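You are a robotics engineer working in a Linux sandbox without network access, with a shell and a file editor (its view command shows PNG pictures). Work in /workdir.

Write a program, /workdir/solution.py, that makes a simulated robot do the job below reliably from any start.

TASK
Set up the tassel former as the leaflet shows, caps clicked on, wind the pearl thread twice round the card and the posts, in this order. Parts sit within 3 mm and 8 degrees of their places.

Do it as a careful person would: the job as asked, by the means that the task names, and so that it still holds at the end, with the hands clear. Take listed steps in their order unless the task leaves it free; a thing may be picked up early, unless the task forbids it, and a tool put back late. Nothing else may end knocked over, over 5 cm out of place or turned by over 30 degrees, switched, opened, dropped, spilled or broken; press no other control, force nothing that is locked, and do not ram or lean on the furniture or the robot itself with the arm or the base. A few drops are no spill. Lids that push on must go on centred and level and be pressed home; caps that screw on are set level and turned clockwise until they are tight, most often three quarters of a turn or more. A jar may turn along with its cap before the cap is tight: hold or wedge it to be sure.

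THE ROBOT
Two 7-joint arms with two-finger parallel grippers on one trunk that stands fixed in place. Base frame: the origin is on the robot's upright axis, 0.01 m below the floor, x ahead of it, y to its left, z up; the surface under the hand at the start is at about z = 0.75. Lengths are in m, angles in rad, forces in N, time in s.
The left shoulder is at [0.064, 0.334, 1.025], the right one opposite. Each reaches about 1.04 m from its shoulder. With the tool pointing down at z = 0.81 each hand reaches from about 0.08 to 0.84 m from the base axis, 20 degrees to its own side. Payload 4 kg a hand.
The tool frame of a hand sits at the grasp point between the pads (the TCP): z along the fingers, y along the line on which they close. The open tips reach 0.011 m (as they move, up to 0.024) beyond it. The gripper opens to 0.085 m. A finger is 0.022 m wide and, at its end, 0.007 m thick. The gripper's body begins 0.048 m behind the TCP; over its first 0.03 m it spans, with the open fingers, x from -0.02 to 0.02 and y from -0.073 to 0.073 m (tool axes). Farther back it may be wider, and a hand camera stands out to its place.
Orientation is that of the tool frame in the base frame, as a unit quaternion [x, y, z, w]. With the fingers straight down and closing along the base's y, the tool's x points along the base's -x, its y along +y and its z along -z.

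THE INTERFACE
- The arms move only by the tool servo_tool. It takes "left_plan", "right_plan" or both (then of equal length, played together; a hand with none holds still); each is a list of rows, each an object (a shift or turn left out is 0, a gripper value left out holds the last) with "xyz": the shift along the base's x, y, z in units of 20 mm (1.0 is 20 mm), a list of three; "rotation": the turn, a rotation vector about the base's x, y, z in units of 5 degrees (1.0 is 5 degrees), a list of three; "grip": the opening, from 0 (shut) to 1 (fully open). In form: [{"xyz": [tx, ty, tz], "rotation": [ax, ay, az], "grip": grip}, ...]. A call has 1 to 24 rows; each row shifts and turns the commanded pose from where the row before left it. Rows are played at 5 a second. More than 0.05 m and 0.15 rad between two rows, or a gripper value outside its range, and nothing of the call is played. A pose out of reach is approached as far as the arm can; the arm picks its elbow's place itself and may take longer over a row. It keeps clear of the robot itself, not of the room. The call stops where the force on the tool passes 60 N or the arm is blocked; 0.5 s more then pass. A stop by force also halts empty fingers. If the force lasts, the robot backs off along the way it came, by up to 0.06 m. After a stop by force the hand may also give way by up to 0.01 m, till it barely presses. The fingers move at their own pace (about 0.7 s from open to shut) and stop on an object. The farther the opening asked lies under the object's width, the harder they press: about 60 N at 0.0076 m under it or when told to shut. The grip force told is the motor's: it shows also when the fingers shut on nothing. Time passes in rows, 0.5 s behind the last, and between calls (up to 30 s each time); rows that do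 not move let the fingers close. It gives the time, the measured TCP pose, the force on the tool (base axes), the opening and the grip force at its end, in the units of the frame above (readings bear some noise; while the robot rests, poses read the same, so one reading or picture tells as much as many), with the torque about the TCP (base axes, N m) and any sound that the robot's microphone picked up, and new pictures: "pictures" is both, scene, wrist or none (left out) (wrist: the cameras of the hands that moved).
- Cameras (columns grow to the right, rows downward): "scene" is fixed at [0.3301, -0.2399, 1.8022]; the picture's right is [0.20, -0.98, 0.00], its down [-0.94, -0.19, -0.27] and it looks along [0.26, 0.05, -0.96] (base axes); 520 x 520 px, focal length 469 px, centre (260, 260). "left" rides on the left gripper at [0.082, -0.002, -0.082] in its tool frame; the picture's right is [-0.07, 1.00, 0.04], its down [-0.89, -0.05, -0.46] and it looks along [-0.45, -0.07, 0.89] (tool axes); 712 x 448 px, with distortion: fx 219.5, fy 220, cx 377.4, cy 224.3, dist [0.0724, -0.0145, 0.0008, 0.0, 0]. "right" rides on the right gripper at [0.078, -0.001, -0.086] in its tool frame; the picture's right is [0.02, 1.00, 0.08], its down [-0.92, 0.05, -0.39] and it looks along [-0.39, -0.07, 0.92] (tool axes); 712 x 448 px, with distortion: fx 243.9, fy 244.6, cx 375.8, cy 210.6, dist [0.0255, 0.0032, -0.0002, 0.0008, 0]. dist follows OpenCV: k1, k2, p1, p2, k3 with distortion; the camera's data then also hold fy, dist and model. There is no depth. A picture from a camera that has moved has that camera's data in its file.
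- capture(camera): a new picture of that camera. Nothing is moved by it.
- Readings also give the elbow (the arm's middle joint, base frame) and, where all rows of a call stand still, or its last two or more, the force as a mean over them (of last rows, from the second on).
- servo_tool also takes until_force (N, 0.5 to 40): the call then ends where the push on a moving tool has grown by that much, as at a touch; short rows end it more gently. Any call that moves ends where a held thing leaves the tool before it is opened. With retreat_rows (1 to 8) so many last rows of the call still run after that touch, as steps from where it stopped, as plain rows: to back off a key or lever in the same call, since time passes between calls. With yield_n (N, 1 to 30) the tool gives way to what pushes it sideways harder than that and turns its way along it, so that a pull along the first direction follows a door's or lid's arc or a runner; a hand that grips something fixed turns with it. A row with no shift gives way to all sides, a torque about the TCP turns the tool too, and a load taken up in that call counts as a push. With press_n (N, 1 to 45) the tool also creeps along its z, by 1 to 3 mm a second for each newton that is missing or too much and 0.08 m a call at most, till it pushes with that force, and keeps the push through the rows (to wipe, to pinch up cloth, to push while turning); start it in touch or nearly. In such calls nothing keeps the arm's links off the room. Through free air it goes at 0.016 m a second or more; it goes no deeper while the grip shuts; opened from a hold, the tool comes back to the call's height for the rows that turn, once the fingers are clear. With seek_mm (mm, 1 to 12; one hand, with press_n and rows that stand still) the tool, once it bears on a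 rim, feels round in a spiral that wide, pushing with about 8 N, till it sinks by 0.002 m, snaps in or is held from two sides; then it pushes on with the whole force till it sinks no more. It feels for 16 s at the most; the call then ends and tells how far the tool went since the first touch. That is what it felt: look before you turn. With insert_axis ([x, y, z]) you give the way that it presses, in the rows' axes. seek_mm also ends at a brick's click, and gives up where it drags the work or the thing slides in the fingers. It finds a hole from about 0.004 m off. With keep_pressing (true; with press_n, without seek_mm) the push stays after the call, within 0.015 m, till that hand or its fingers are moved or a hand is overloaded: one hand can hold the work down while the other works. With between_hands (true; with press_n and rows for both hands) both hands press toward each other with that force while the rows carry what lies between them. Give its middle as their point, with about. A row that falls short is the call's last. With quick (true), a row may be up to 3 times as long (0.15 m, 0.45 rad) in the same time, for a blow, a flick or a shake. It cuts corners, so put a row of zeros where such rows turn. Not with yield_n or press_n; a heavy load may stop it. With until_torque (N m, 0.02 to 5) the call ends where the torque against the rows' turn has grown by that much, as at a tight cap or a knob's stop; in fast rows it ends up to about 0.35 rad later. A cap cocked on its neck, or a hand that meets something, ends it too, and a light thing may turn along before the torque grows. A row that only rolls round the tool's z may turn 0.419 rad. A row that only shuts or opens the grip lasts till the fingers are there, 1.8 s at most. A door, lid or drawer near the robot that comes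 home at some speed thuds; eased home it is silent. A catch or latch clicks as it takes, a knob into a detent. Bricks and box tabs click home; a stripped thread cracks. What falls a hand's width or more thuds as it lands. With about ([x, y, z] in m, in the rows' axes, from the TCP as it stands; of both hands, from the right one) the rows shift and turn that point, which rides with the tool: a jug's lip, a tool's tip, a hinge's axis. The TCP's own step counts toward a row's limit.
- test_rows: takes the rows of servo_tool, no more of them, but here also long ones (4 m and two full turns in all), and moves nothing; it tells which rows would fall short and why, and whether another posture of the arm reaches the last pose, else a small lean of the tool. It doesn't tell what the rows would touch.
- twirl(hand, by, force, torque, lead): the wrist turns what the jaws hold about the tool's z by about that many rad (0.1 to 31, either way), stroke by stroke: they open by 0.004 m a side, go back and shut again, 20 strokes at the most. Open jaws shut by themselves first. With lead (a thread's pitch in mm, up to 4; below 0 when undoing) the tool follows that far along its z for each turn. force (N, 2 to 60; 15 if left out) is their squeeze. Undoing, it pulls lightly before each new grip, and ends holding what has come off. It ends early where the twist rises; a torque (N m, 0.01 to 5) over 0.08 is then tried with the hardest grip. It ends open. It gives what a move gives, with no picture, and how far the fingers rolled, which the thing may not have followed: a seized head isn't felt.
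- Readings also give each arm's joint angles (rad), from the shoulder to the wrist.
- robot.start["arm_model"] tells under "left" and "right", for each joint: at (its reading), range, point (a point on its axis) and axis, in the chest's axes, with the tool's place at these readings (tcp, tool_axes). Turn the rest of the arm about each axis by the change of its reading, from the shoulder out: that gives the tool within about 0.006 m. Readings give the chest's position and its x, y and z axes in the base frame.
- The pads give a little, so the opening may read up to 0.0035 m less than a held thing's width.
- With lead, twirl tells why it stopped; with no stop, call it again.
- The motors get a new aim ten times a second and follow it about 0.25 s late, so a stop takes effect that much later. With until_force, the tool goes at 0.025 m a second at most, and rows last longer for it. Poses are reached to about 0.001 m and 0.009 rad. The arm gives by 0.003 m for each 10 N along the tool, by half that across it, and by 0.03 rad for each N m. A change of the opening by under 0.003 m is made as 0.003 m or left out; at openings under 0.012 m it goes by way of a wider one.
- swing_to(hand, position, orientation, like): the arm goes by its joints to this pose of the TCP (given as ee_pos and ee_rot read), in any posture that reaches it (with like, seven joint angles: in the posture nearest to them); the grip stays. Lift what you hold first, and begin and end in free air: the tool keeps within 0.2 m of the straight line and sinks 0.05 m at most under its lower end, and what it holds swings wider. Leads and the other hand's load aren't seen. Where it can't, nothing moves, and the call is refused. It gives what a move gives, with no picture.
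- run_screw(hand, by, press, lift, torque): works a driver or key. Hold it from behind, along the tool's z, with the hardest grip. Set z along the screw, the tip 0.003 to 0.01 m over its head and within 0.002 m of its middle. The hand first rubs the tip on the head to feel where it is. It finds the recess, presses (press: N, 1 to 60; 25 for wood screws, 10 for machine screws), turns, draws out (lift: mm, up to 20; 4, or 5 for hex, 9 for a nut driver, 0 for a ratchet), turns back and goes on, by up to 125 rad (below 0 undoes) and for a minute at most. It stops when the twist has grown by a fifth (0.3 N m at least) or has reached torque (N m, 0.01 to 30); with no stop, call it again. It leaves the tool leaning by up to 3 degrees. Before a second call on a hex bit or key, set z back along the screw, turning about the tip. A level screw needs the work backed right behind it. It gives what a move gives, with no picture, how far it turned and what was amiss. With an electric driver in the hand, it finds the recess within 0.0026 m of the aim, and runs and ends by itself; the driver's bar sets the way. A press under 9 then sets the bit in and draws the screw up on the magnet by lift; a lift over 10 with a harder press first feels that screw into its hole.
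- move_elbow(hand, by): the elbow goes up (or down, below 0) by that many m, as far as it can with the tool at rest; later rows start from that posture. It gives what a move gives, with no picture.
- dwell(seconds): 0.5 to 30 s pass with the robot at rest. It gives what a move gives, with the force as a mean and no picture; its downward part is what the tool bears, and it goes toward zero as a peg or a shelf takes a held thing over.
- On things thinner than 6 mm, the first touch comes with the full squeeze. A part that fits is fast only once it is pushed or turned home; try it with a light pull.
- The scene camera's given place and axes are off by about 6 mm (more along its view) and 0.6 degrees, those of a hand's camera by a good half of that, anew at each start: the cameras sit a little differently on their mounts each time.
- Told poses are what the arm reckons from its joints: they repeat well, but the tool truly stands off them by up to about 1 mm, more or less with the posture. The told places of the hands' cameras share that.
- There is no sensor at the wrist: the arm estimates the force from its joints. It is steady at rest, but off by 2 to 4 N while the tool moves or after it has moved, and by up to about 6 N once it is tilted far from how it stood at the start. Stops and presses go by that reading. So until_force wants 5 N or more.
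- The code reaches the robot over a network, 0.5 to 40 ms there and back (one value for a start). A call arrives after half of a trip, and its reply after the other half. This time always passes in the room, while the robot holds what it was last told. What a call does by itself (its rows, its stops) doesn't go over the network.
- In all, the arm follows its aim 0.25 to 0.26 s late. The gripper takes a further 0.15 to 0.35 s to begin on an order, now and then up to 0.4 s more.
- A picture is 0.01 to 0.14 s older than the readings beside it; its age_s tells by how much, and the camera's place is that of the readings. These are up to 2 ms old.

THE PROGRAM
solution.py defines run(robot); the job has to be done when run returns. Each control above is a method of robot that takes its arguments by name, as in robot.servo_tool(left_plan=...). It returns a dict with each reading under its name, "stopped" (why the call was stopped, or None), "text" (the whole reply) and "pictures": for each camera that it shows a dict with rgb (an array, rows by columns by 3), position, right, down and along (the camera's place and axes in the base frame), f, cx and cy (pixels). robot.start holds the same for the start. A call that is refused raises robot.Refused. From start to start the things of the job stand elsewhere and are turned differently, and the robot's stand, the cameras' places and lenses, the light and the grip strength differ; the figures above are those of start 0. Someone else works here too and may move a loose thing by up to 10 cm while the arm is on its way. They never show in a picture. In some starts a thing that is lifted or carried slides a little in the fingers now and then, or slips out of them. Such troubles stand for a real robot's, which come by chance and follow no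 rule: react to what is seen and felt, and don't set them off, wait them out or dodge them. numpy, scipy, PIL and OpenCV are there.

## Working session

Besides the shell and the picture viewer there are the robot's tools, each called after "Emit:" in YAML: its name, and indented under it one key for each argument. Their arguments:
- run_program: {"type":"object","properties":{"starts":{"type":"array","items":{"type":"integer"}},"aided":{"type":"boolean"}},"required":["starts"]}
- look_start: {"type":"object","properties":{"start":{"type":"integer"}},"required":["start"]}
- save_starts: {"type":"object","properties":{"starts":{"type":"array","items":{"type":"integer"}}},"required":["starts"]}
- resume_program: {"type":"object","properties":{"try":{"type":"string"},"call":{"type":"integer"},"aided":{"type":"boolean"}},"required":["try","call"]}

Start 0 reads:
clock: 0.0
left_ee_pos: [0.3755, 0.0225, 1.1057]
left_ee_rot: [0.0, 1.0, 0.0, 0.0]
left_ft_force: [0.0, 0.0, 0.0]
left_wrist_torque: [0.0, 0.0, 0.0]
left_finger_gap: 0.0851
left_grasp_force: 0.1
left_joint angles: [0.859, 0.304, 0.129, 1.304, -0.038, 1.538, 2.407]
left_elbow: [0.1469, 0.238, 1.426]
right_ee_pos: [0.4055, -0.4159, 1.1089]
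right_ee_rot: [-0.003, 1.0, -0.001, 0.0]
right_ft_force: [0.0, 0.0, 0.0]
right_wrist_torque: [0.0, 0.0, 0.0]
right_finger_gap: 0.0851
right_grasp_force: 0.2
right_joint angles: [0.878, 0.229, 1.414, 1.578, -0.223, 1.527, -2.595]
right_elbow: [0.1329, -0.259, 1.4329]
chest position: [0.0002, 0.0, 1.0247]
chest axes: [[1.0, 0.0005, 0.0], [-0.0005, 1.0, 0.0], [0.0, 0.0, 1.0]]
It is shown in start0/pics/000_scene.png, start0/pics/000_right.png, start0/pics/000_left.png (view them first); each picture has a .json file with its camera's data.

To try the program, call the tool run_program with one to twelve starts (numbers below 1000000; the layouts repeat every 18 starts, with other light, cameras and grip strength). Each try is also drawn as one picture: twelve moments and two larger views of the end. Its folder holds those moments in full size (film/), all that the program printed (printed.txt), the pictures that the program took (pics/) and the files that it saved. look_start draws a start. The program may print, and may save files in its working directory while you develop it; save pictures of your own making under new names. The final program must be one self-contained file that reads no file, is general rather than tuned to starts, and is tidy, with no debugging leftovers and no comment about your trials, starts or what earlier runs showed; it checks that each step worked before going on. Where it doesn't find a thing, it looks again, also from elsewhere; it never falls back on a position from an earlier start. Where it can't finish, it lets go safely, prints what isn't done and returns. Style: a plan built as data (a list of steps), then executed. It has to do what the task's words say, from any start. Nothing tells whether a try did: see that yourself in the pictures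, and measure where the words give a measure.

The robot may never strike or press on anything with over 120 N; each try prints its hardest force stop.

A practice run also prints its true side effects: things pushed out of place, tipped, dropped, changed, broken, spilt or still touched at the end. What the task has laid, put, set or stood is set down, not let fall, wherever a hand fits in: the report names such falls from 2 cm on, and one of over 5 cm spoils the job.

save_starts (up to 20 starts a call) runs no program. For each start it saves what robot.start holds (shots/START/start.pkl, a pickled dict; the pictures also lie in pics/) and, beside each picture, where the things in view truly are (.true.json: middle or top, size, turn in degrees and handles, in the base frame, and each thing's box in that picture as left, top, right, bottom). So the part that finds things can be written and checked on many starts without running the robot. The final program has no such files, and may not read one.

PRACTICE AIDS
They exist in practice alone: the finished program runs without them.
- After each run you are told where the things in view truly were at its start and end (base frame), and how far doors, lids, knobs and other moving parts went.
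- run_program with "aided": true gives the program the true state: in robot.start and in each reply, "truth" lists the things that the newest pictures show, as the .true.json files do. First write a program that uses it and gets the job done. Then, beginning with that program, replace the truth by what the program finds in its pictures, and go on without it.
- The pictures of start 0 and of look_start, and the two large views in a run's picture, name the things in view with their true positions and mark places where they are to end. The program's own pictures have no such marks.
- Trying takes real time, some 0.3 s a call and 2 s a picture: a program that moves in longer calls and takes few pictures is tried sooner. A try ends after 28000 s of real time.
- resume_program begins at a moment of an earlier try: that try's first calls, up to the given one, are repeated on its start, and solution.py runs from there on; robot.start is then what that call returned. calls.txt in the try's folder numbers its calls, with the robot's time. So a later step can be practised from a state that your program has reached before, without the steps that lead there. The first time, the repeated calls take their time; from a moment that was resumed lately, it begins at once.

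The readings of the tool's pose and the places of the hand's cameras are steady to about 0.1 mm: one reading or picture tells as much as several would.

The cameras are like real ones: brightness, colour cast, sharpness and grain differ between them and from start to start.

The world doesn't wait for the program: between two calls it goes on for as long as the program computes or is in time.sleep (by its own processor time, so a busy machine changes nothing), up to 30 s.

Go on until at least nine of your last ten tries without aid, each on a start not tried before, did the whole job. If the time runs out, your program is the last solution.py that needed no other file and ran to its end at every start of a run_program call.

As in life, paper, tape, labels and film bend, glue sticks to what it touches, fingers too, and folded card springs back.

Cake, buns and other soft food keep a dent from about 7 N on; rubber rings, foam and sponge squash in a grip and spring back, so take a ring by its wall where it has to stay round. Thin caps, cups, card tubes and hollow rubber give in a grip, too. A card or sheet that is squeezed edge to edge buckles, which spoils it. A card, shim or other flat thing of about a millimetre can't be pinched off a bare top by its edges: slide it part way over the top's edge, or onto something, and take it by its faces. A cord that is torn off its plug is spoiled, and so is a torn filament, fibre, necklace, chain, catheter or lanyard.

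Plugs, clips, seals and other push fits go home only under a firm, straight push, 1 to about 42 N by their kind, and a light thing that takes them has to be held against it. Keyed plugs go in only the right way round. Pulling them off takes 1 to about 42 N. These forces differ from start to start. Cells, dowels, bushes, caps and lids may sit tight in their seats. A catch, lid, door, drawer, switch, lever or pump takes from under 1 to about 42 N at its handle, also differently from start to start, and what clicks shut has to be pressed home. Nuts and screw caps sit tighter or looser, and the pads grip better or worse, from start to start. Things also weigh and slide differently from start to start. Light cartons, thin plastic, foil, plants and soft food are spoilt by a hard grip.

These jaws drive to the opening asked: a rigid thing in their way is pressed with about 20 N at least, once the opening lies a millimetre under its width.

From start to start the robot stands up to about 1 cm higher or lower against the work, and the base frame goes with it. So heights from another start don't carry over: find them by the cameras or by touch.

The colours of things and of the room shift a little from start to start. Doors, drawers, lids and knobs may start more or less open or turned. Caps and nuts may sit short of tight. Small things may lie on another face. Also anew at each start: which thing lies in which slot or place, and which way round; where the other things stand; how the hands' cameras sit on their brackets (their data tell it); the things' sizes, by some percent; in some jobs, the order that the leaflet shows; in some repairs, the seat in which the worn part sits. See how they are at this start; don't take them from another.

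```bash
cd /workdir; ls -laR . | head -50; for f in start0/pics/*.json; do echo $f; cat $f; echo; done; nproc; free -g; python3 -V
```

```text
.:
total 16
drwxr-xr-x  4 agent agent 4096 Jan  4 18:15 .
drwxr-xr-x 22 root  root  4096 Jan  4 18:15 ..
drwxr-xr-x  2 agent agent 4096 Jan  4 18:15 pics
drwxr-xr-x  3 agent agent 4096 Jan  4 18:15 start0

./pics:
total 8
drwxr-xr-x 2 agent agent 4096 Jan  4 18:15 .
drwxr-xr-x 4 agent agent 4096 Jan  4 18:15 ..

./start0:
total 12
drwxr-xr-x 3 agent agent 4096 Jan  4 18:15 .
drwxr-xr-x 4 agent agent 4096 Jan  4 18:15 ..
drwxr-xr-x 2 agent agent 4096 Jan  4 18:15 pics

./start0/pics:
total 1264
drwxr-xr-x 2 agent agent   4096 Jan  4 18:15 .
drwxr-xr-x 3 agent agent   4096 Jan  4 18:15 ..
-rw-r--r-- 1 agent agent    273 Jan  1  1970 000_left.json
-rw-r--r-- 1 agent agent 447772 Jan  1  1970 000_left.png
-rw-r--r-- 1 agent agent    278 Jan  1  1970 000_right.json
-rw-r--r-- 1 agent agent 352332 Jan  1  1970 000_right.png
-rw-r--r-- 1 agent agent    198 Jan  1  1970 000_scene.json
-rw-r--r-- 1 agent agent 463612 Jan  1  1970 000_scene.png
start0/pics/000_left.json
{"position": [0.2931, 0.021, 1.187], "right": [0.0735, 0.9966, -0.0368], "down": [0.8884, -0.0487, 0.4566], "along": [0.4532, -0.0663, -0.8889], "f": 219.5, "cx": 377.4, "cy": 224.3, "fy": 220.0, "dist": [0.0724, -0.0145, 0.0008, 0.0, 0], "model": "radial", "age_s": 0.031}
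start0/pics/000_right.json
{"position": [0.3291, -0.418, 1.1948], "right": [-0.0255, 0.9962, -0.0829], "down": [0.9199, 0.0559, 0.3882], "along": [0.3914, -0.0663, -0.9178], "f": 243.9, "cx": 375.8, "cy": 210.6, "fy": 244.6, "dist": [0.0255, 0.0032, -0.0002, 0.0008, 0], "model": "radial", "age_s": 0.039}
start0/pics/000_scene.json
{"position": [0.3301, -0.2399, 1.8022], "right": [0.2018, -0.9794, 0.0], "down": [-0.9437, -0.1945, -0.2676], "along": [0.2621, 0.054, -0.9635], "f": 469.1, "cx": 260.0, "cy": 260.0, "age_s": 0.063}
2
               total        used        free      shared  buff/cache   available
Mem:               3           0           3           0           0           3
Swap:              0           0           0
Python 3.13.15
```

View /workdir/start0/pics/000_scene.png

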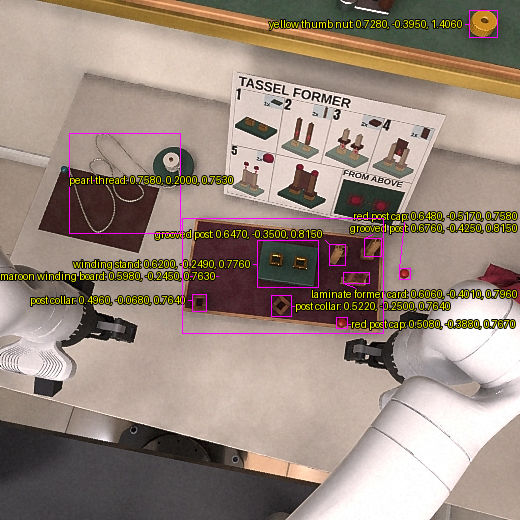

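View /workdir/start0/pics/000_right.png

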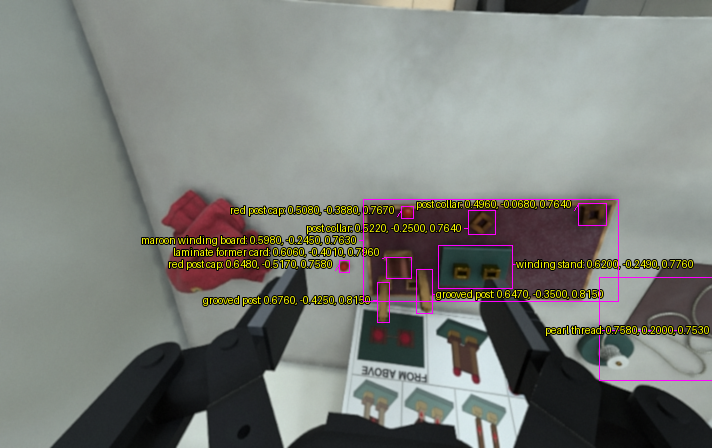

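View /workdir/start0/pics/000_left.png

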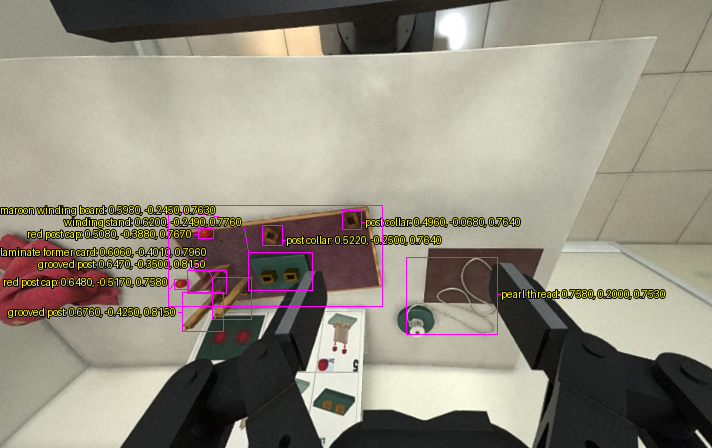

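Emit:
save_starts:
  starts: [0,1,2,3,4,5,6,7,8,9,10,11,12,13,14,15,16,17]

```text
shots/0: start.pkl, pics/000_scene.true.json, pics/000_right.true.json, pics/000_left.true.json
shots/1: start.pkl, pics/000_scene.true.json, pics/000_right.true.json, pics/000_left.true.json
shots/2: start.pkl, pics/000_scene.true.json, pics/000_right.true.json, pics/000_left.true.json
shots/3: start.pkl, pics/000_scene.true.json, pics/000_right.true.json, pics/000_left.true.json
shots/4: start.pkl, pics/000_scene.true.json, pics/000_right.true.json, pics/000_left.true.json
shots/5: start.pkl, pics/000_scene.true.json, pics/000_right.true.json, pics/000_left.true.json
shots/6: start.pkl, pics/000_scene.true.json, pics/000_right.true.json, pics/000_left.true.json
shots/7: start.pkl, pics/000_scene.true.json, pics/000_right.true.json, pics/000_left.true.json
shots/8: start.pkl, pics/000_scene.true.json, pics/000_right.true.json, pics/000_left.true.json
shots/9: start.pkl, pics/000_scene.true.json, pics/000_right.true.json, pics/000_left.true.json
shots/10: start.pkl, pics/000_scene.true.json, pics/000_right.true.json, pics/000_left.true.json
shots/11: start.pkl, pics/000_scene.true.json, pics/000_right.true.json, pics/000_left.true.json
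shots/12: start.pkl, pics/000_scene.true.json, pics/000_right.true.json, pics/000_left.true.json
shots/13: start.pkl, pics/000_scene.true.json, pics/000_right.true.json, pics/000_left.true.json
shots/14: start.pkl, pics/000_scene.true.json, pics/000_right.true.json, pics/000_left.true.json
shots/15: start.pkl, pics/000_scene.true.json, pics/000_right.true.json, pics/000_left.true.json
shots/16: start.pkl, pics/000_scene.true.json, pics/000_right.true.json, pics/000_left.true.json
shots/17: start.pkl, pics/000_scene.true.json, pics/000_right.true.json, pics/000_left.true.json
```

```bash
cd /workdir; ls shots/0 shots/0/pics; cat shots/0/pics/000_scene.true.json; echo; python3 -c "
import pickle
d=pickle.load(open('shots/0/start.pkl','rb'))
for k,v in d.items():
    if k!='pictures': print(k,':',v)
print({k:list(v.keys()) for k,v in d['pictures'].items()})
"; pip list 2>/dev/null
```

```text
shots/0:
pics
start.pkl

shots/0/pics:
000_left.json
000_left.png
000_left.true.json
000_right.json
000_right.png
000_right.true.json
000_scene.json
000_scene.png
000_scene.true.json
{"time_s": 0.0, "things": [{"name": "grooved post", "centre": [0.647, -0.35, 0.815], "size": [0.017, 0.013, 0.112], "yaw": 81.0, "tilt": 0, "foot_top_z": [0.759, 0.871], "box": [329, 244, 345, 265]}, {"name": "post collar", "centre": [0.522, -0.25, 0.764], "size": [0.034, 0.031, 0.011], "yaw": 148.0, "tilt": 0, "foot_top_z": [0.759, 0.77], "box": [271, 295, 291, 316]}, {"name": "grooved post", "centre": [0.676, -0.425, 0.815], "size": [0.017, 0.013, 0.112], "yaw": 94.0, "tilt": 0, "foot_top_z": [0.759, 0.871], "box": [364, 238, 381, 256]}, {"name": "post collar", "centre": [0.496, -0.068, 0.764], "size": [0.034, 0.031, 0.011], "yaw": -169.0, "tilt": 0, "foot_top_z": [0.759, 0.77], "box": [192, 294, 206,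 311]}, {"name": "laminate former card", "centre": [0.606, -0.401, 0.796], "size": [0.044, 0.002, 0.074], "yaw": -86.0, "tilt": 3, "foot_top_z": [0.759, 0.833], "box": [343, 272, 369, 283]}, {"name": "red post cap", "centre": [0.508, -0.388, 0.767], "size": [0.022, 0.022, 0.017], "yaw": 145.0, "tilt": 0, "foot_top_z": [0.759, 0.776], "box": [336, 317, 347, 328]}, {"name": "red post cap", "centre": [0.648, -0.517, 0.758], "size": [0.022, 0.022, 0.017], "yaw": 19.0, "tilt": 0, "foot_top_z": [0.75, 0.766], "box": [399, 268, 410, 279]}, {"name": "pearl thread", "centre": [0.758, 0.2, 0.753], "corners": [[0.619, 0.209, 0.753], [0.786, 0.043, 0.771], [0.876, 0.262, 0.751], [0.763, 0.317, 0.759]], "top_z": 0.773, "box": [69, 133, 180, 233]}, {"name": "card", "top": [0.619, -0.221, 0.831], "size": [0.007, 0.074], "yaw": 92.0}, {"name": "winding stand", "centre": [0.62, -0.249, 0.776], "size": [0.13, 0.093, 0.033], "yaw": -88.0, "tilt": 0, "foot_top_z": [0.759, 0.792], "box": [257, 240, 318, 287]}, {"name": "maroon winding board", "centre": [0.598, -0.245, 0.763], "size": [0.445, 0.222, 0.026], "yaw": -86.0, "tilt": 0, "foot_top_z": [0.75, 0.776], "box": [182, 218, 383, 333]}, {"name": "yellow thumb nut", "centre": [0.728, -0.395, 1.406], "size": [0.025, 0.025, 0.014], "yaw": 87.0, "tilt": 0, "foot_top_z": [1.4, 1.413], "box": [469, 10, 497, 37]}]}
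stopped : None
text : clock: 0.0
left_ee_pos: [0.3755, 0.0225, 1.1057]
left_ee_rot: [0.0, 1.0, 0.0, 0.0]
left_ft_force: [0.0, 0.0, 0.0]
left_wrist_torque: [0.0, 0.0, 0.0]
left_finger_gap: 0.0851
left_grasp_force: 0.1
left_joint angles: [0.859, 0.304, 0.129, 1.304, -0.038, 1.538, 2.407]
left_elbow: [0.1469, 0.238, 1.426]
right_ee_pos: [0.4055, -0.4159, 1.1089]
right_ee_rot: [-0.003, 1.0, -0.001, 0.0]
right_ft_force: [0.0, 0.0, 0.0]
right_wrist_torque: [0.0, 0.0, 0.0]
right_finger_gap: 0.0851
right_grasp_force: 0.2
right_joint angles: [0.878, 0.229, 1.414, 1.578, -0.223, 1.527, -2.595]
right_elbow: [0.1329, -0.259, 1.4329]
chest position: [0.0002, 0.0, 1.0247]
chest axes: [[1.0, 0.0005, 0.0], [-0.0005, 1.0, 0.0], [0.0, 0.0, 1.0]]
clock : 0.0
left_ee_pos : [0.3755, 0.0225, 1.1057]
left_ee_rot : [0.0, 1.0, 0.0, 0.0]
left_ft_force : [0.0, 0.0, 0.0]
left_wrist_torque : [0.0, 0.0, 0.0]
left_finger_gap : 0.0851
left_grasp_force : 0.1
left_joint angles : [0.859, 0.304, 0.129, 1.304, -0.038, 1.538, 2.407]
left_elbow : [0.1469, 0.238, 1.426]
right_ee_pos : [0.4055, -0.4159, 1.1089]
right_ee_rot : [-0.003, 1.0, -0.001, 0.0]
right_ft_force : [0.0, 0.0, 0.0]
right_wrist_torque : [0.0, 0.0, 0.0]
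right_finger_gap : 0.0851
right_grasp_force : 0.2
right_joint angles : [0.878, 0.229, 1.414, 1.578, -0.223, 1.527, -2.595]
right_elbow : [0.1329, -0.259, 1.4329]
chest position : [0.0002, 0.0, 1.0247]
chest axes : [[1.0, 0.0005, 0.0], [-0.0005, 1.0, 0.0], [0.0, 0.0, 1.0]]
arm_model : {'left': {'at': [0.85888, 0.30369, 0.12881, 1.30306, -0.03805, 1.53729, 2.40716], 'range': [[-3.05433, 3.05433], [-2.19911, 2.19911], [-3.05433, 3.05433], [0.03491, 2.53073], [-3.05433, 3.05433], [-2.04204, 2.04204], [-3.05433, 3.05433]], 'point': [[0.06, 0.33, -0.1284], [0.0641, 0.3335, 0.0], [0.11, 0.2901, 0.2008], [0.1468, 0.2377, 0.4013], [0.2972, 0.0934, 0.394], [0.3756, 0.0223, 0.3905], [0.3755, 0.0222, 0.223]], 'axis': [[0.0, 0.0, -1.0], [0.7571, 0.6533, 0.0], [0.1953, -0.2264, 0.9543], [0.6706, 0.7408, 0.0384], [0.7418, -0.6698, -0.0335], [0.6702, 0.7422, 0.0005], [0.0003, 0.0004, -1.0]], 'slides': [False, False, False, False, False, False, False], 'tcp': [0.3756, 0.0223, 0.081], 'tool_axes': [[-1.0, 0.0, -0.0003], [0.0, 1.0, 0.0004], [0.0003, 0.0004, -1.0]]}, 'right': {'at': [0.87703, 0.22864, 1.41424, 1.57813, -0.2241, 1.52734, -2.59496], 'range': [[-3.05433, 3.05433], [-2.19911, 2.19911], [-3.05433, 3.05433], [0.03491, 2.53073], [-3.05433, 3.05433], [-2.04204, 2.04204], [-3.05433, 3.05433]], 'point': [[0.06, -0.33, -0.1284], [0.0641, -0.3334, 0.0], [0.0995, -0.3009, 0.2049], [0.1332, -0.2588, 0.4084], [0.3146, -0.361, 0.3981], [0.4054, -0.4156, 0.3936], [0.4054, -0.4158, 0.2261]], 'axis': [[0.0, 0.0, 1.0], [-0.7689, 0.6394, 0.0], [-0.1449, -0.1743, -0.974], [0.4952, 0.8394, -0.2239], [-0.8555, 0.516, 0.0426], [0.5164, 0.8563, -0.002], [0.0002, 0.0022, 1.0]], 'slides': [False, False, False, False, False, False, False], 'tcp': [0.4054, -0.4161, 0.0841], 'tool_axes': [[-1.0, -0.0039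, 0.0002], [-0.0039, 1.0, -0.0022], [-0.0002, -0.0022, -1.0]]}}
{'scene': ['position', 'right', 'down', 'along', 'f', 'cx', 'cy', 'age_s', 'rgb'], 'right': ['position', 'right', 'down', 'along', 'f', 'cx', 'cy', 'fy', 'dist', 'model', 'age_s', 'rgb'], 'left': ['position', 'right', 'down', 'along', 'f', 'cx', 'cy', 'fy', 'dist', 'model', 'age_s', 'rgb']}
```

```bash
cd /workdir; mkdir -p v; python3 -c "
from PIL import Image
for j in range(3):
    im=Image.new('RGB',(1560,1040))
    for i in range(6):
        im.paste(Image.open(f'shots/{j*6+i}/pics/000_scene.png'),((i%3)*520,(i//3)*520))
    im.save(f'v/m{j}.png')
Image.open('shots/0/pics/000_scene.png').crop((160,50,460,350)).resize((1200,1200),Image.LANCZOS).save('v/a.png')
"
```

```text
(no output)
```

View /workdir/v/a.png

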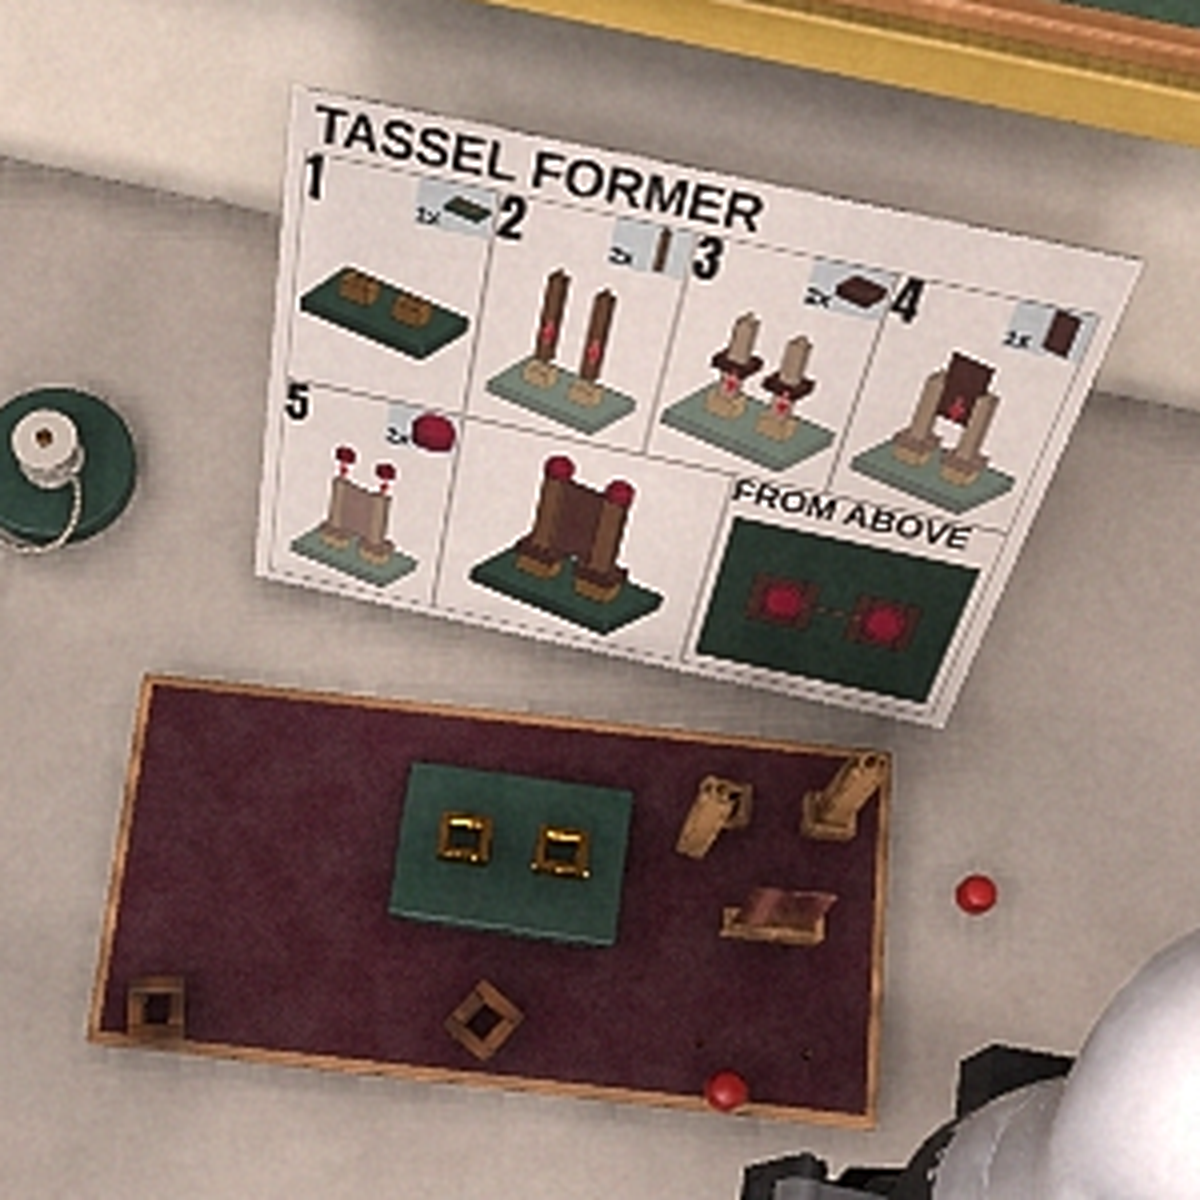

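View /workdir/v/m0.png

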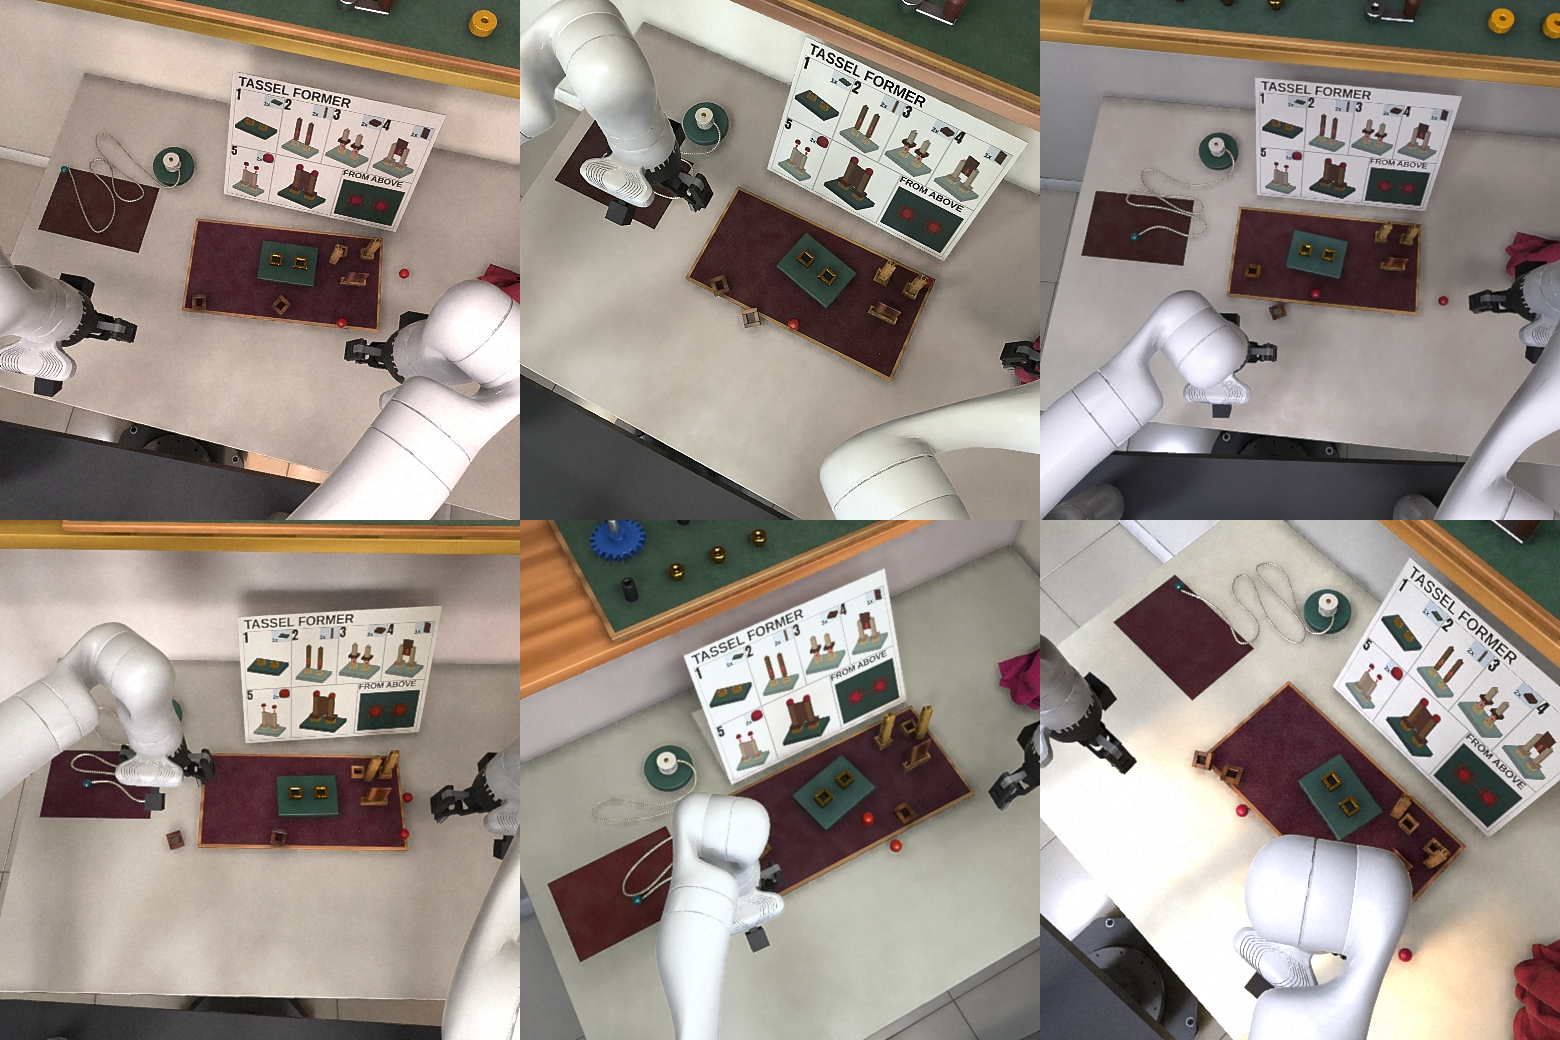

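View /workdir/v/m1.png

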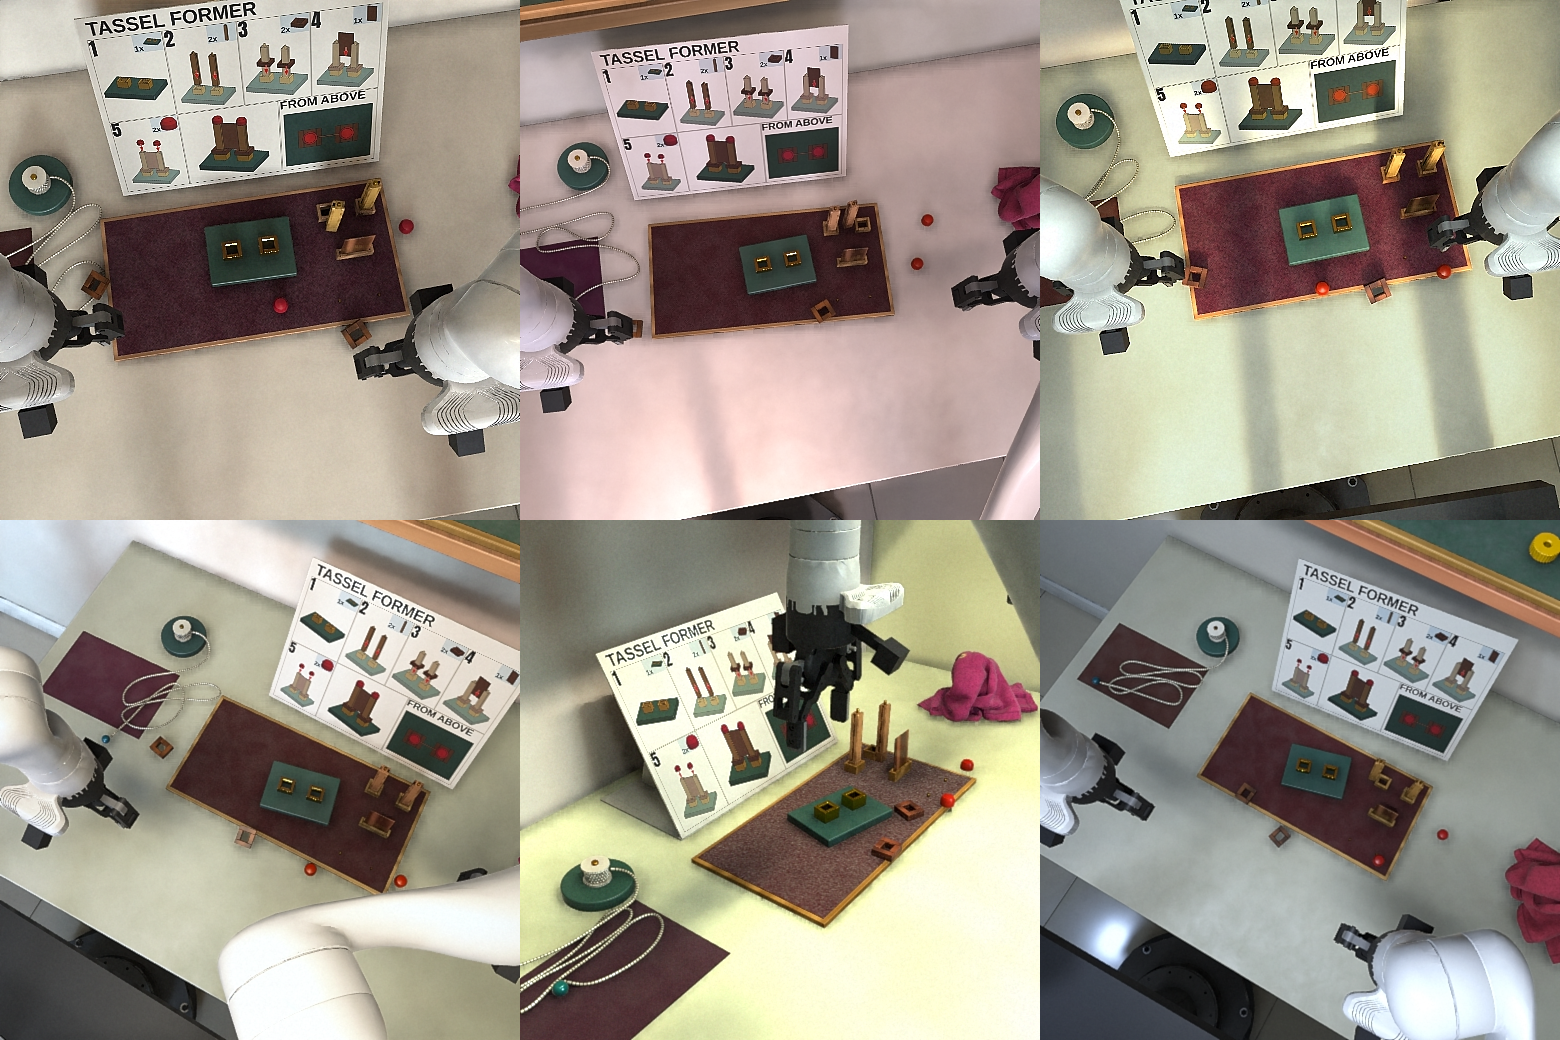

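View /workdir/v/m2.png

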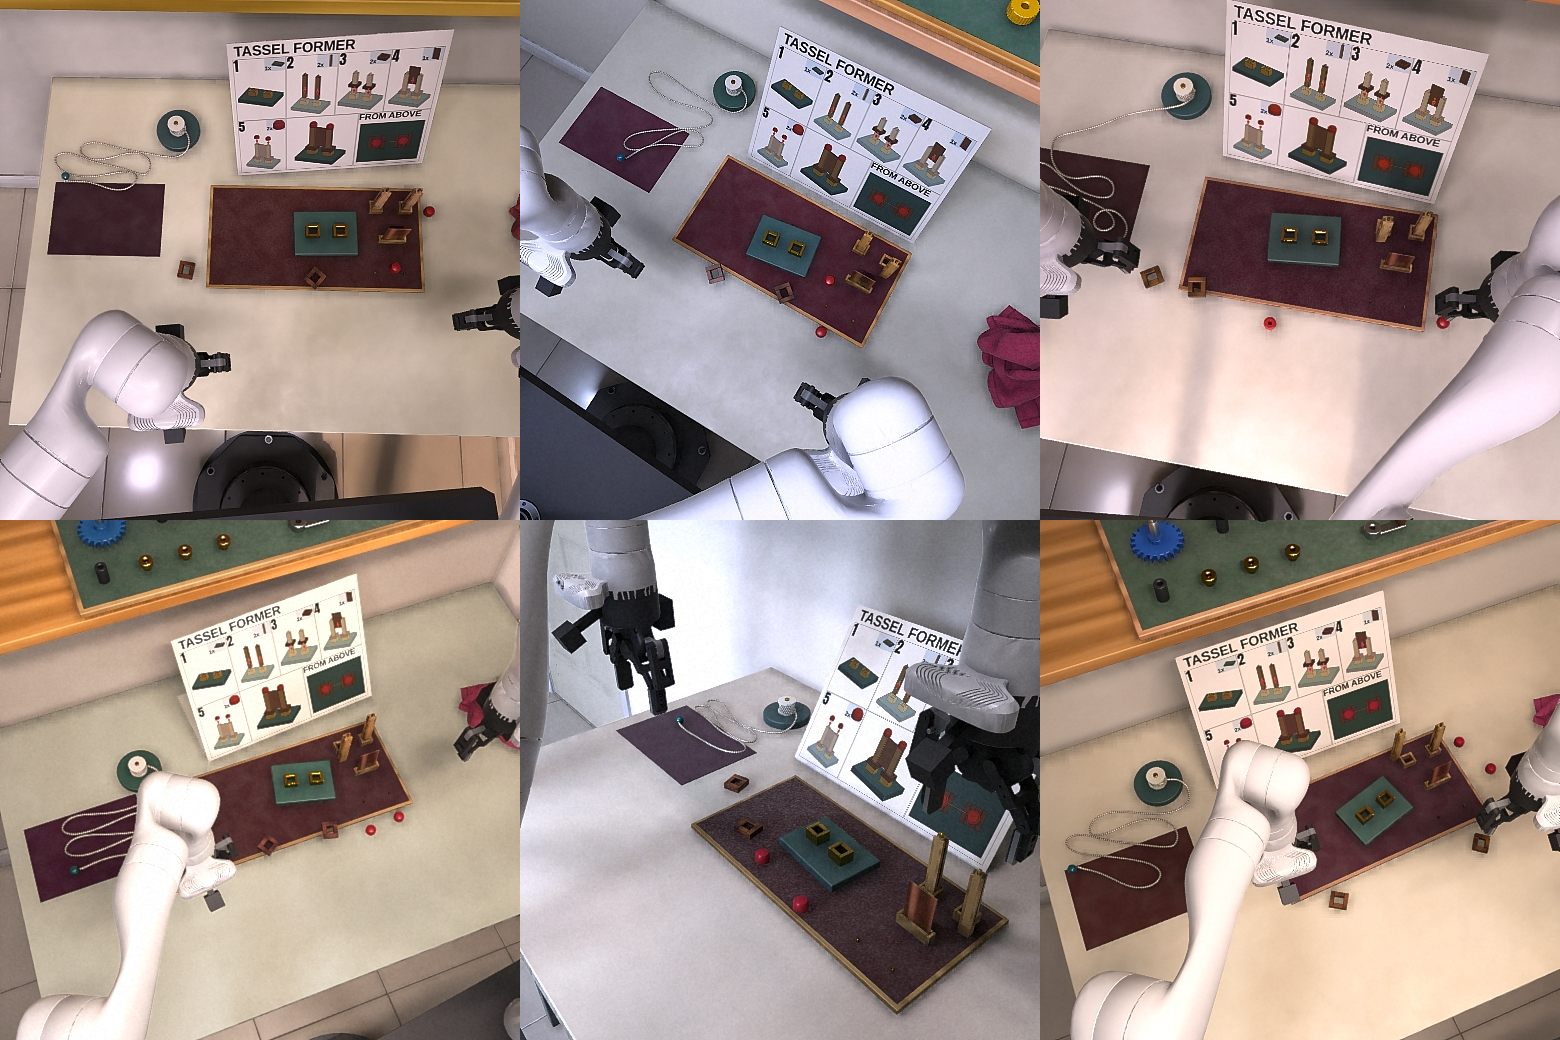

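```bash
cd /workdir; python3 -c "
import json,pickle
for s in range(18):
    seen={}
    for c in ['scene','left','right']:
        for t in json.load(open(f'shots/{s}/pics/000_{c}.true.json'))['things']:
            seen[(t['name'],str(t.get('centre',t.get('top'))))]=t
    d=pickle.load(open(f'shots/{s}/start.pkl','rb'))
    print('--',s,d['left_ee_pos'],d['right_ee_pos'],d['chest position'])
    if s<6:
      for k,t in sorted(seen.items()):
        if t.get('centre',[0,0,0])[2]>1.2: continue
        print('  ',t['name'][:14],t.get('centre',t.get('top')),t.get('size'),t.get('yaw'),t.get('tilt'),t.get('foot_top_z'))
    else:
      print([ (t['name'][:9],t.get('centre'),t.get('yaw')) for k,t in sorted(seen.items()) if t['name'] in ('grooved post','winding stand','laminate former card','maroon winding board')])
"; python3 -c "
import numpy,scipy,cv2,PIL
print(numpy.__version__,scipy.__version__,cv2.__version__)
for m in ['matplotlib','sklearn','torch','numba','skimage','mujoco']:
    try: __import__(m); print(m)
    except Exception as e: print('no',m)
"; which gcc g++
```

```text
-- 0 [0.3755, 0.0225, 1.1057] [0.4055, -0.4159, 1.1089] [0.0002, 0.0, 1.0247]
   card [0.619, -0.221, 0.831] [0.007, 0.074] 92.0 None None
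   grooved post [0.647, -0.35, 0.815] [0.017, 0.013, 0.112] 81.0 0 [0.759, 0.871]
   grooved post [0.676, -0.425, 0.815] [0.017, 0.013, 0.112] 94.0 0 [0.759, 0.871]
   laminate forme [0.606, -0.401, 0.796] [0.044, 0.002, 0.074] -86.0 3 [0.759, 0.833]
   maroon winding [0.598, -0.245, 0.763] [0.445, 0.222, 0.026] -86.0 0 [0.75, 0.776]
   pearl thread [0.758, 0.2, 0.753] None None None None
   post collar [0.496, -0.068, 0.764] [0.034, 0.031, 0.011] -169.0 0 [0.759, 0.77]
   post collar [0.522, -0.25, 0.764] [0.034, 0.031, 0.011] 148.0 0 [0.759, 0.77]
   red post cap [0.508, -0.388, 0.767] [0.022, 0.022, 0.017] 145.0 0 [0.759, 0.776]
   red post cap [0.648, -0.517, 0.758] [0.022, 0.022, 0.017] 19.0 0 [0.75, 0.766]
   winding stand [0.62, -0.249, 0.776] [0.13, 0.093, 0.033] -88.0 0 [0.759, 0.792]
-- 1 [0.5414, 0.0506, 1.087] [0.5436, -0.5514, 1.0185] [0.0001, -0.0001, 1.0248]
   card [0.62, -0.15, 0.834] [0.008, 0.076] 75.0 None None
   grooved post [0.657, -0.365, 0.817] [0.017, 0.013, 0.115] 89.0 0 [0.759, 0.874]
   grooved post [0.658, -0.304, 0.817] [0.017, 0.013, 0.115] 89.0 0 [0.759, 0.874]
   laminate forme [0.588, -0.334, 0.797] [0.046, 0.002, 0.076] -91.0 3 [0.759, 0.835]
   maroon winding [0.593, -0.174, 0.763] [0.457, 0.228, 0.027] -91.0 0 [0.75, 0.776]
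   pearl thread [0.681, 0.241, 0.754] None None None None
   pink kurti [0.606, -0.708, 0.782] None None None None
   post collar [0.469, -0.103, 0.762] [0.035, 0.032, 0.011] -141.0 16 [0.75, 0.774]
   post collar [0.498, -0.017, 0.765] [0.035, 0.032, 0.011] -135.0 0 [0.759, 0.771]
   red post cap [0.494, -0.185, 0.768] [0.023, 0.023, 0.017] 175.0 0 [0.759, 0.776]
   red post cap [0.689, -0.389, 0.768] [0.023, 0.023, 0.017] 150.0 0 [0.759, 0.776]
   reel holder [0.812, 0.184, 0.773] [0.1, 0.1, 0.046] -83.0 0 [0.75, 0.796]
   teal end bead [0.597, 0.329, 0.759] [0.018, 0.018, 0.015] 97.0 0 [0.752, 0.767]
   winding stand [0.613, -0.177, 0.776] [0.133, 0.095, 0.034] -105.0 0 [0.759, 0.794]
-- 2 [0.3744, 0.0351, 1.0154] [0.4645, -0.4217, 1.0379] [-0.0001, 0.0001, 1.0248]
   card [0.631, -0.083, 0.817] [0.008, 0.075] 79.0 None None
   grooved post [0.669, -0.325, 0.8] [0.017, 0.013, 0.114] 86.0 0 [0.743, 0.857]
   grooved post [0.673, -0.264, 0.8] [0.017, 0.013, 0.114] 86.0 0 [0.743, 0.857]
   laminate forme [0.602, -0.29, 0.781] [0.045, 0.002, 0.075] -94.0 2 [0.743, 0.818]
   maroon winding [0.616, -0.133, 0.747] [0.452, 0.226, 0.026] -94.0 0 [0.734, 0.76]
   pearl thread [0.761, 0.244, 0.737] None None None None
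   pink kurti [0.599, -0.666, 0.765] None None None None
   post collar [0.487, -0.022, 0.739] [0.035, 0.031, 0.011] -68.0 0 [0.734, 0.745]
   post collar [0.58, 0.04, 0.749] [0.035, 0.031, 0.011] 84.0 0 [0.743, 0.754]
   red post cap [0.525, -0.412, 0.742] [0.023, 0.023, 0.017] 81.0 0 [0.734, 0.751]
   red post cap [0.531, -0.11, 0.751] [0.023, 0.023, 0.017] 33.0 0 [0.743, 0.76]
   winding stand [0.625, -0.11, 0.76] [0.132, 0.094, 0.034] -101.0 0 [0.743, 0.777]
-- 3 [0.5276, 0.1297, 1.0145] [0.4755, -0.3513, 1.0438] [-0.0001, -0.0001, 1.0247]
   card [0.613, -0.091, 0.817] [0.008, 0.076] 94.0 None None
   grooved post [0.669, -0.257, 0.801] [0.017, 0.013, 0.115] 85.0 0 [0.743, 0.858]
   grooved post [0.684, -0.296, 0.801] [0.017, 0.013, 0.115] 92.0 0 [0.743, 0.858]
   laminate forme [0.613, -0.268, 0.781] [0.046, 0.002, 0.076] -88.0 3 [0.743, 0.819]
   maroon winding [0.609, -0.108, 0.747] [0.459, 0.229, 0.027] -88.0 0 [0.733, 0.76]
   pearl thread [0.703, 0.317, 0.737] None None None None
   pink kurti [0.65, -0.64, 0.765] None None None None
   post collar [0.499, 0.167, 0.739] [0.036, 0.032, 0.011] 23.0 0 [0.733, 0.745]
   post collar [0.515, -0.059, 0.749] [0.036, 0.032, 0.011] 172.0 0 [0.743, 0.754]
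   red post cap [0.538, -0.332, 0.751] [0.023, 0.023, 0.017] 15.0 0 [0.743, 0.76]
   red post cap [0.629, -0.348, 0.742] [0.023, 0.023, 0.017] -136.0 0 [0.733, 0.75]
   reel holder [0.812, 0.24, 0.756] [0.1, 0.1, 0.046] -92.0 0 [0.733, 0.779]
   teal end bead [0.62, 0.386, 0.743] [0.018, 0.018, 0.015] 115.0 0 [0.735, 0.75]
   winding stand [0.615, -0.119, 0.76] [0.134, 0.096, 0.034] -86.0 0 [0.743, 0.777]
-- 4 [0.5065, 0.1961, 1.0284] [0.4751, -0.2643, 1.0821] [0.0001, -0.0002, 1.0249]
   card [0.707, -0.051, 0.827] [0.008, 0.079] 108.0 None None
   grooved post [0.763, -0.299, 0.81] [0.018, 0.014, 0.119] 77.0 0 [0.75, 0.869]
   grooved post [0.78, -0.223, 0.81] [0.018, 0.014, 0.119] 94.0 0 [0.75, 0.869]
   laminate forme [0.711, -0.261, 0.79] [0.047, 0.002, 0.079] -86.0 3 [0.75, 0.829]
   maroon winding [0.701, -0.096, 0.754] [0.472, 0.236, 0.028] -86.0 0 [0.74, 0.768]
   pearl thread [0.779, 0.268, 0.744] None None None None
   post collar [0.619, -0.188, 0.756] [0.037, 0.033, 0.012] -172.0 0 [0.75, 0.762]
   post collar [0.668, 0.103, 0.756] [0.037, 0.033, 0.012] 102.0 0 [0.75, 0.762]
   red post cap [0.568, -0.143, 0.749] [0.024, 0.024, 0.018] -53.0 0 [0.74, 0.758]
   red post cap [0.638, -0.115, 0.759] [0.024, 0.024, 0.018] -67.0 0 [0.75, 0.768]
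   teal end bead [0.671, 0.353, 0.75] [0.018, 0.018, 0.015] 85.0 0 [0.742, 0.757]
   winding stand [0.716, -0.079, 0.768] [0.138, 0.098, 0.035] -72.0 0 [0.75, 0.786]
-- 5 [0.4535, 0.0754, 1.0375] [0.45, -0.3038, 1.0979] [0.0001, -0.0, 1.0248]
   card [0.688, -0.172, 0.831] [0.008, 0.079] 73.0 None None
   grooved post [0.685, -0.402, 0.814] [0.018, 0.014, 0.119] 84.0 0 [0.755, 0.873]
   grooved post [0.721, -0.301, 0.814] [0.018, 0.014, 0.119] 102.0 0 [0.755, 0.873]
   laminate forme [0.642, -0.354, 0.794] [0.047, 0.002, 0.079] -97.0 2 [0.755, 0.833]
   maroon winding [0.665, -0.191, 0.759] [0.472, 0.236, 0.028] -97.0 0 [0.745, 0.772]
   pearl thread [0.913, 0.178, 0.748] None None None None
   post collar [0.572, 0.047, 0.759] [0.037, 0.033, 0.012] 112.0 22 [0.745, 0.774]
   post collar [0.586, -0.015, 0.761] [0.037, 0.033, 0.012] -67.0 0 [0.755, 0.766]
   red post cap [0.528, -0.463, 0.754] [0.024, 0.024, 0.018] 84.0 0 [0.745, 0.763]
   red post cap [0.546, -0.073, 0.754] [0.024, 0.024, 0.018] 60.0 0 [0.745, 0.763]
   winding stand [0.679, -0.2, 0.772] [0.138, 0.098, 0.035] -107.0 0 [0.755, 0.79]
-- 6 [0.5391, 0.072, 1.0738] [0.4559, -0.296, 1.0588] [0.0002, -0.0, 1.0248]
[('grooved p', [0.704, -0.286, 0.806], 74.0), ('grooved p', [0.727, -0.344, 0.806], 89.0), ('laminate ', [0.658, -0.312, 0.787], -91.0), ('maroon wi', [0.665, -0.151, 0.752], -91.0), ('winding s', [0.687, -0.152, 0.766], -92.0)]
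-- 7 [0.5119, 0.1807, 1.0477] [0.5016, -0.3678, 1.0698] [-0.0001, 0.0, 1.0247]
[('grooved p', [0.729, -0.201, 0.811], 89.0), ('grooved p', [0.735, -0.234, 0.811], 100.0), ('laminate ', [0.661, -0.231, 0.792], -91.0), ('maroon wi', [0.666, -0.074, 0.759], -91.0), ('winding s', [0.669, -0.092, 0.772], -85.0)]
-- 8 [0.532, 0.1123, 1.0028] [0.5283, -0.3378, 1.0041] [0.0, -0.0002, 1.0247]
[('grooved p', [0.708, -0.287, 0.816], 89.0), ('grooved p', [0.711, -0.351, 0.816], 92.0), ('laminate ', [0.637, -0.322, 0.796], -88.0), ('maroon wi', [0.634, -0.156, 0.76], -88.0), ('winding s', [0.626, -0.159, 0.774], -86.0)]
-- 9 [0.3753, -0.024, 1.0132] [0.5124, -0.5839, 1.0141] [0.0001, 0.0001, 1.0249]
[('grooved p', [0.699, -0.367, 0.803], 92.0), ('grooved p', [0.701, -0.431, 0.803], 92.0), ('laminate ', [0.628, -0.401, 0.783], -88.0), ('maroon wi', [0.626, -0.237, 0.748], -88.0), ('winding s', [0.62, -0.245, 0.762], -78.0)]
-- 10 [0.5378, 0.0747, 1.021] [0.4399, -0.3188, 1.103] [0.0002, -0.0001, 1.0248]
[('grooved p', [0.651, -0.337, 0.818], 85.0), ('grooved p', [0.674, -0.28, 0.818], 87.0), ('laminate ', [0.601, -0.309, 0.798], -93.0), ('maroon wi', [0.613, -0.145, 0.763], -93.0), ('winding s', [0.615, -0.127, 0.777], -107.0)]
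-- 11 [0.4473, 0.1077, 1.0525] [0.4272, -0.3362, 1.0578] [-0.0001, -0.0002, 1.0248]
[('grooved p', [0.751, -0.302, 0.799], 89.0), ('grooved p', [0.755, -0.217, 0.799], 95.0), ('laminate ', [0.682, -0.27, 0.78], -91.0)]
-- 12 [0.4505, 0.0918, 1.0312] [0.4836, -0.3988, 0.9949] [-0.0001, -0.0, 1.0249]
[('grooved p', [0.761, -0.368, 0.806], 84.0), ('grooved p', [0.767, -0.305, 0.806], 84.0), ('laminate ', [0.692, -0.329, 0.786], -96.0), ('maroon wi', [0.713, -0.166, 0.751], -96.0), ('winding s', [0.716, -0.187, 0.764], -94.0)]
-- 13 [0.4571, 0.0519, 1.0061] [0.4338, -0.3859, 1.0702] [0.0001, 0.0, 1.025]
[('grooved p', [0.738, -0.36, 0.816], 93.0), ('grooved p', [0.76, -0.289, 0.816], 92.0), ('laminate ', [0.69, -0.324, 0.796], -88.0), ('maroon wi', [0.688, -0.16, 0.76], -88.0), ('winding s', [0.677, -0.146, 0.774], -81.0)]
-- 14 [0.5374, 0.0809, 1.0061] [0.499, -0.456, 1.0114] [0.0, 0.0001, 1.0249]
[('grooved p', [0.681, -0.345, 0.809], 92.0), ('grooved p', [0.694, -0.412, 0.809], 84.0), ('laminate ', [0.628, -0.374, 0.79], -96.0), ('maroon wi', [0.649, -0.216, 0.756], -96.0), ('winding s', [0.668, -0.204, 0.769], -90.0)]
-- 15 [0.5292, 0.1232, 0.9815] [0.5014, -0.4321, 1.0349] [-0.0, 0.0, 1.0249]
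[('grooved p', [0.707, -0.294, 0.797], 85.0), ('grooved p', [0.726, -0.365, 0.797], 83.0), ('laminate ', [0.661, -0.328, 0.778], -97.0), ('maroon wi', [0.682, -0.171, 0.744], -97.0), ('winding s', [0.691, -0.185, 0.758], -111.0)]
-- 16 [0.4564, 0.0595, 1.0028] [0.5415, -0.4086, 1.0272] [0.0001, -0.0001, 1.0247]
[('grooved p', [0.668, -0.36, 0.805], 99.0), ('grooved p', [0.688, -0.286, 0.805], 90.0), ('laminate ', [0.619, -0.317, 0.786], -90.0), ('maroon wi', [0.623, -0.16, 0.753], -90.0), ('winding s', [0.631, -0.136, 0.766], -94.0)]
-- 17 [0.5332, 0.1027, 1.0065] [0.4706, -0.2731, 1.05] [0.0, 0.0001, 1.0248]
[('grooved p', [0.761, -0.316, 0.801], 96.0), ('grooved p', [0.773, -0.236, 0.801], 112.0), ('laminate ', [0.69, -0.294, 0.782], -84.0), ('maroon wi', [0.677, -0.139, 0.748], -84.0), ('winding s', [0.67, -0.148, 0.761], -70.0)]
2.3.5 1.16.1 4.12.0
no matplotlib
no sklearn
no torch
no numba
no skimage
mujocowhich: no gcc in (/usr/local/sbin:/usr/local/bin:/usr/sbin:/usr/bin:/sbin:/bin)
which: no g++ in (/usr/local/sbin:/usr/local/bin:/usr/sbin:/usr/bin:/sbin:/bin)
```

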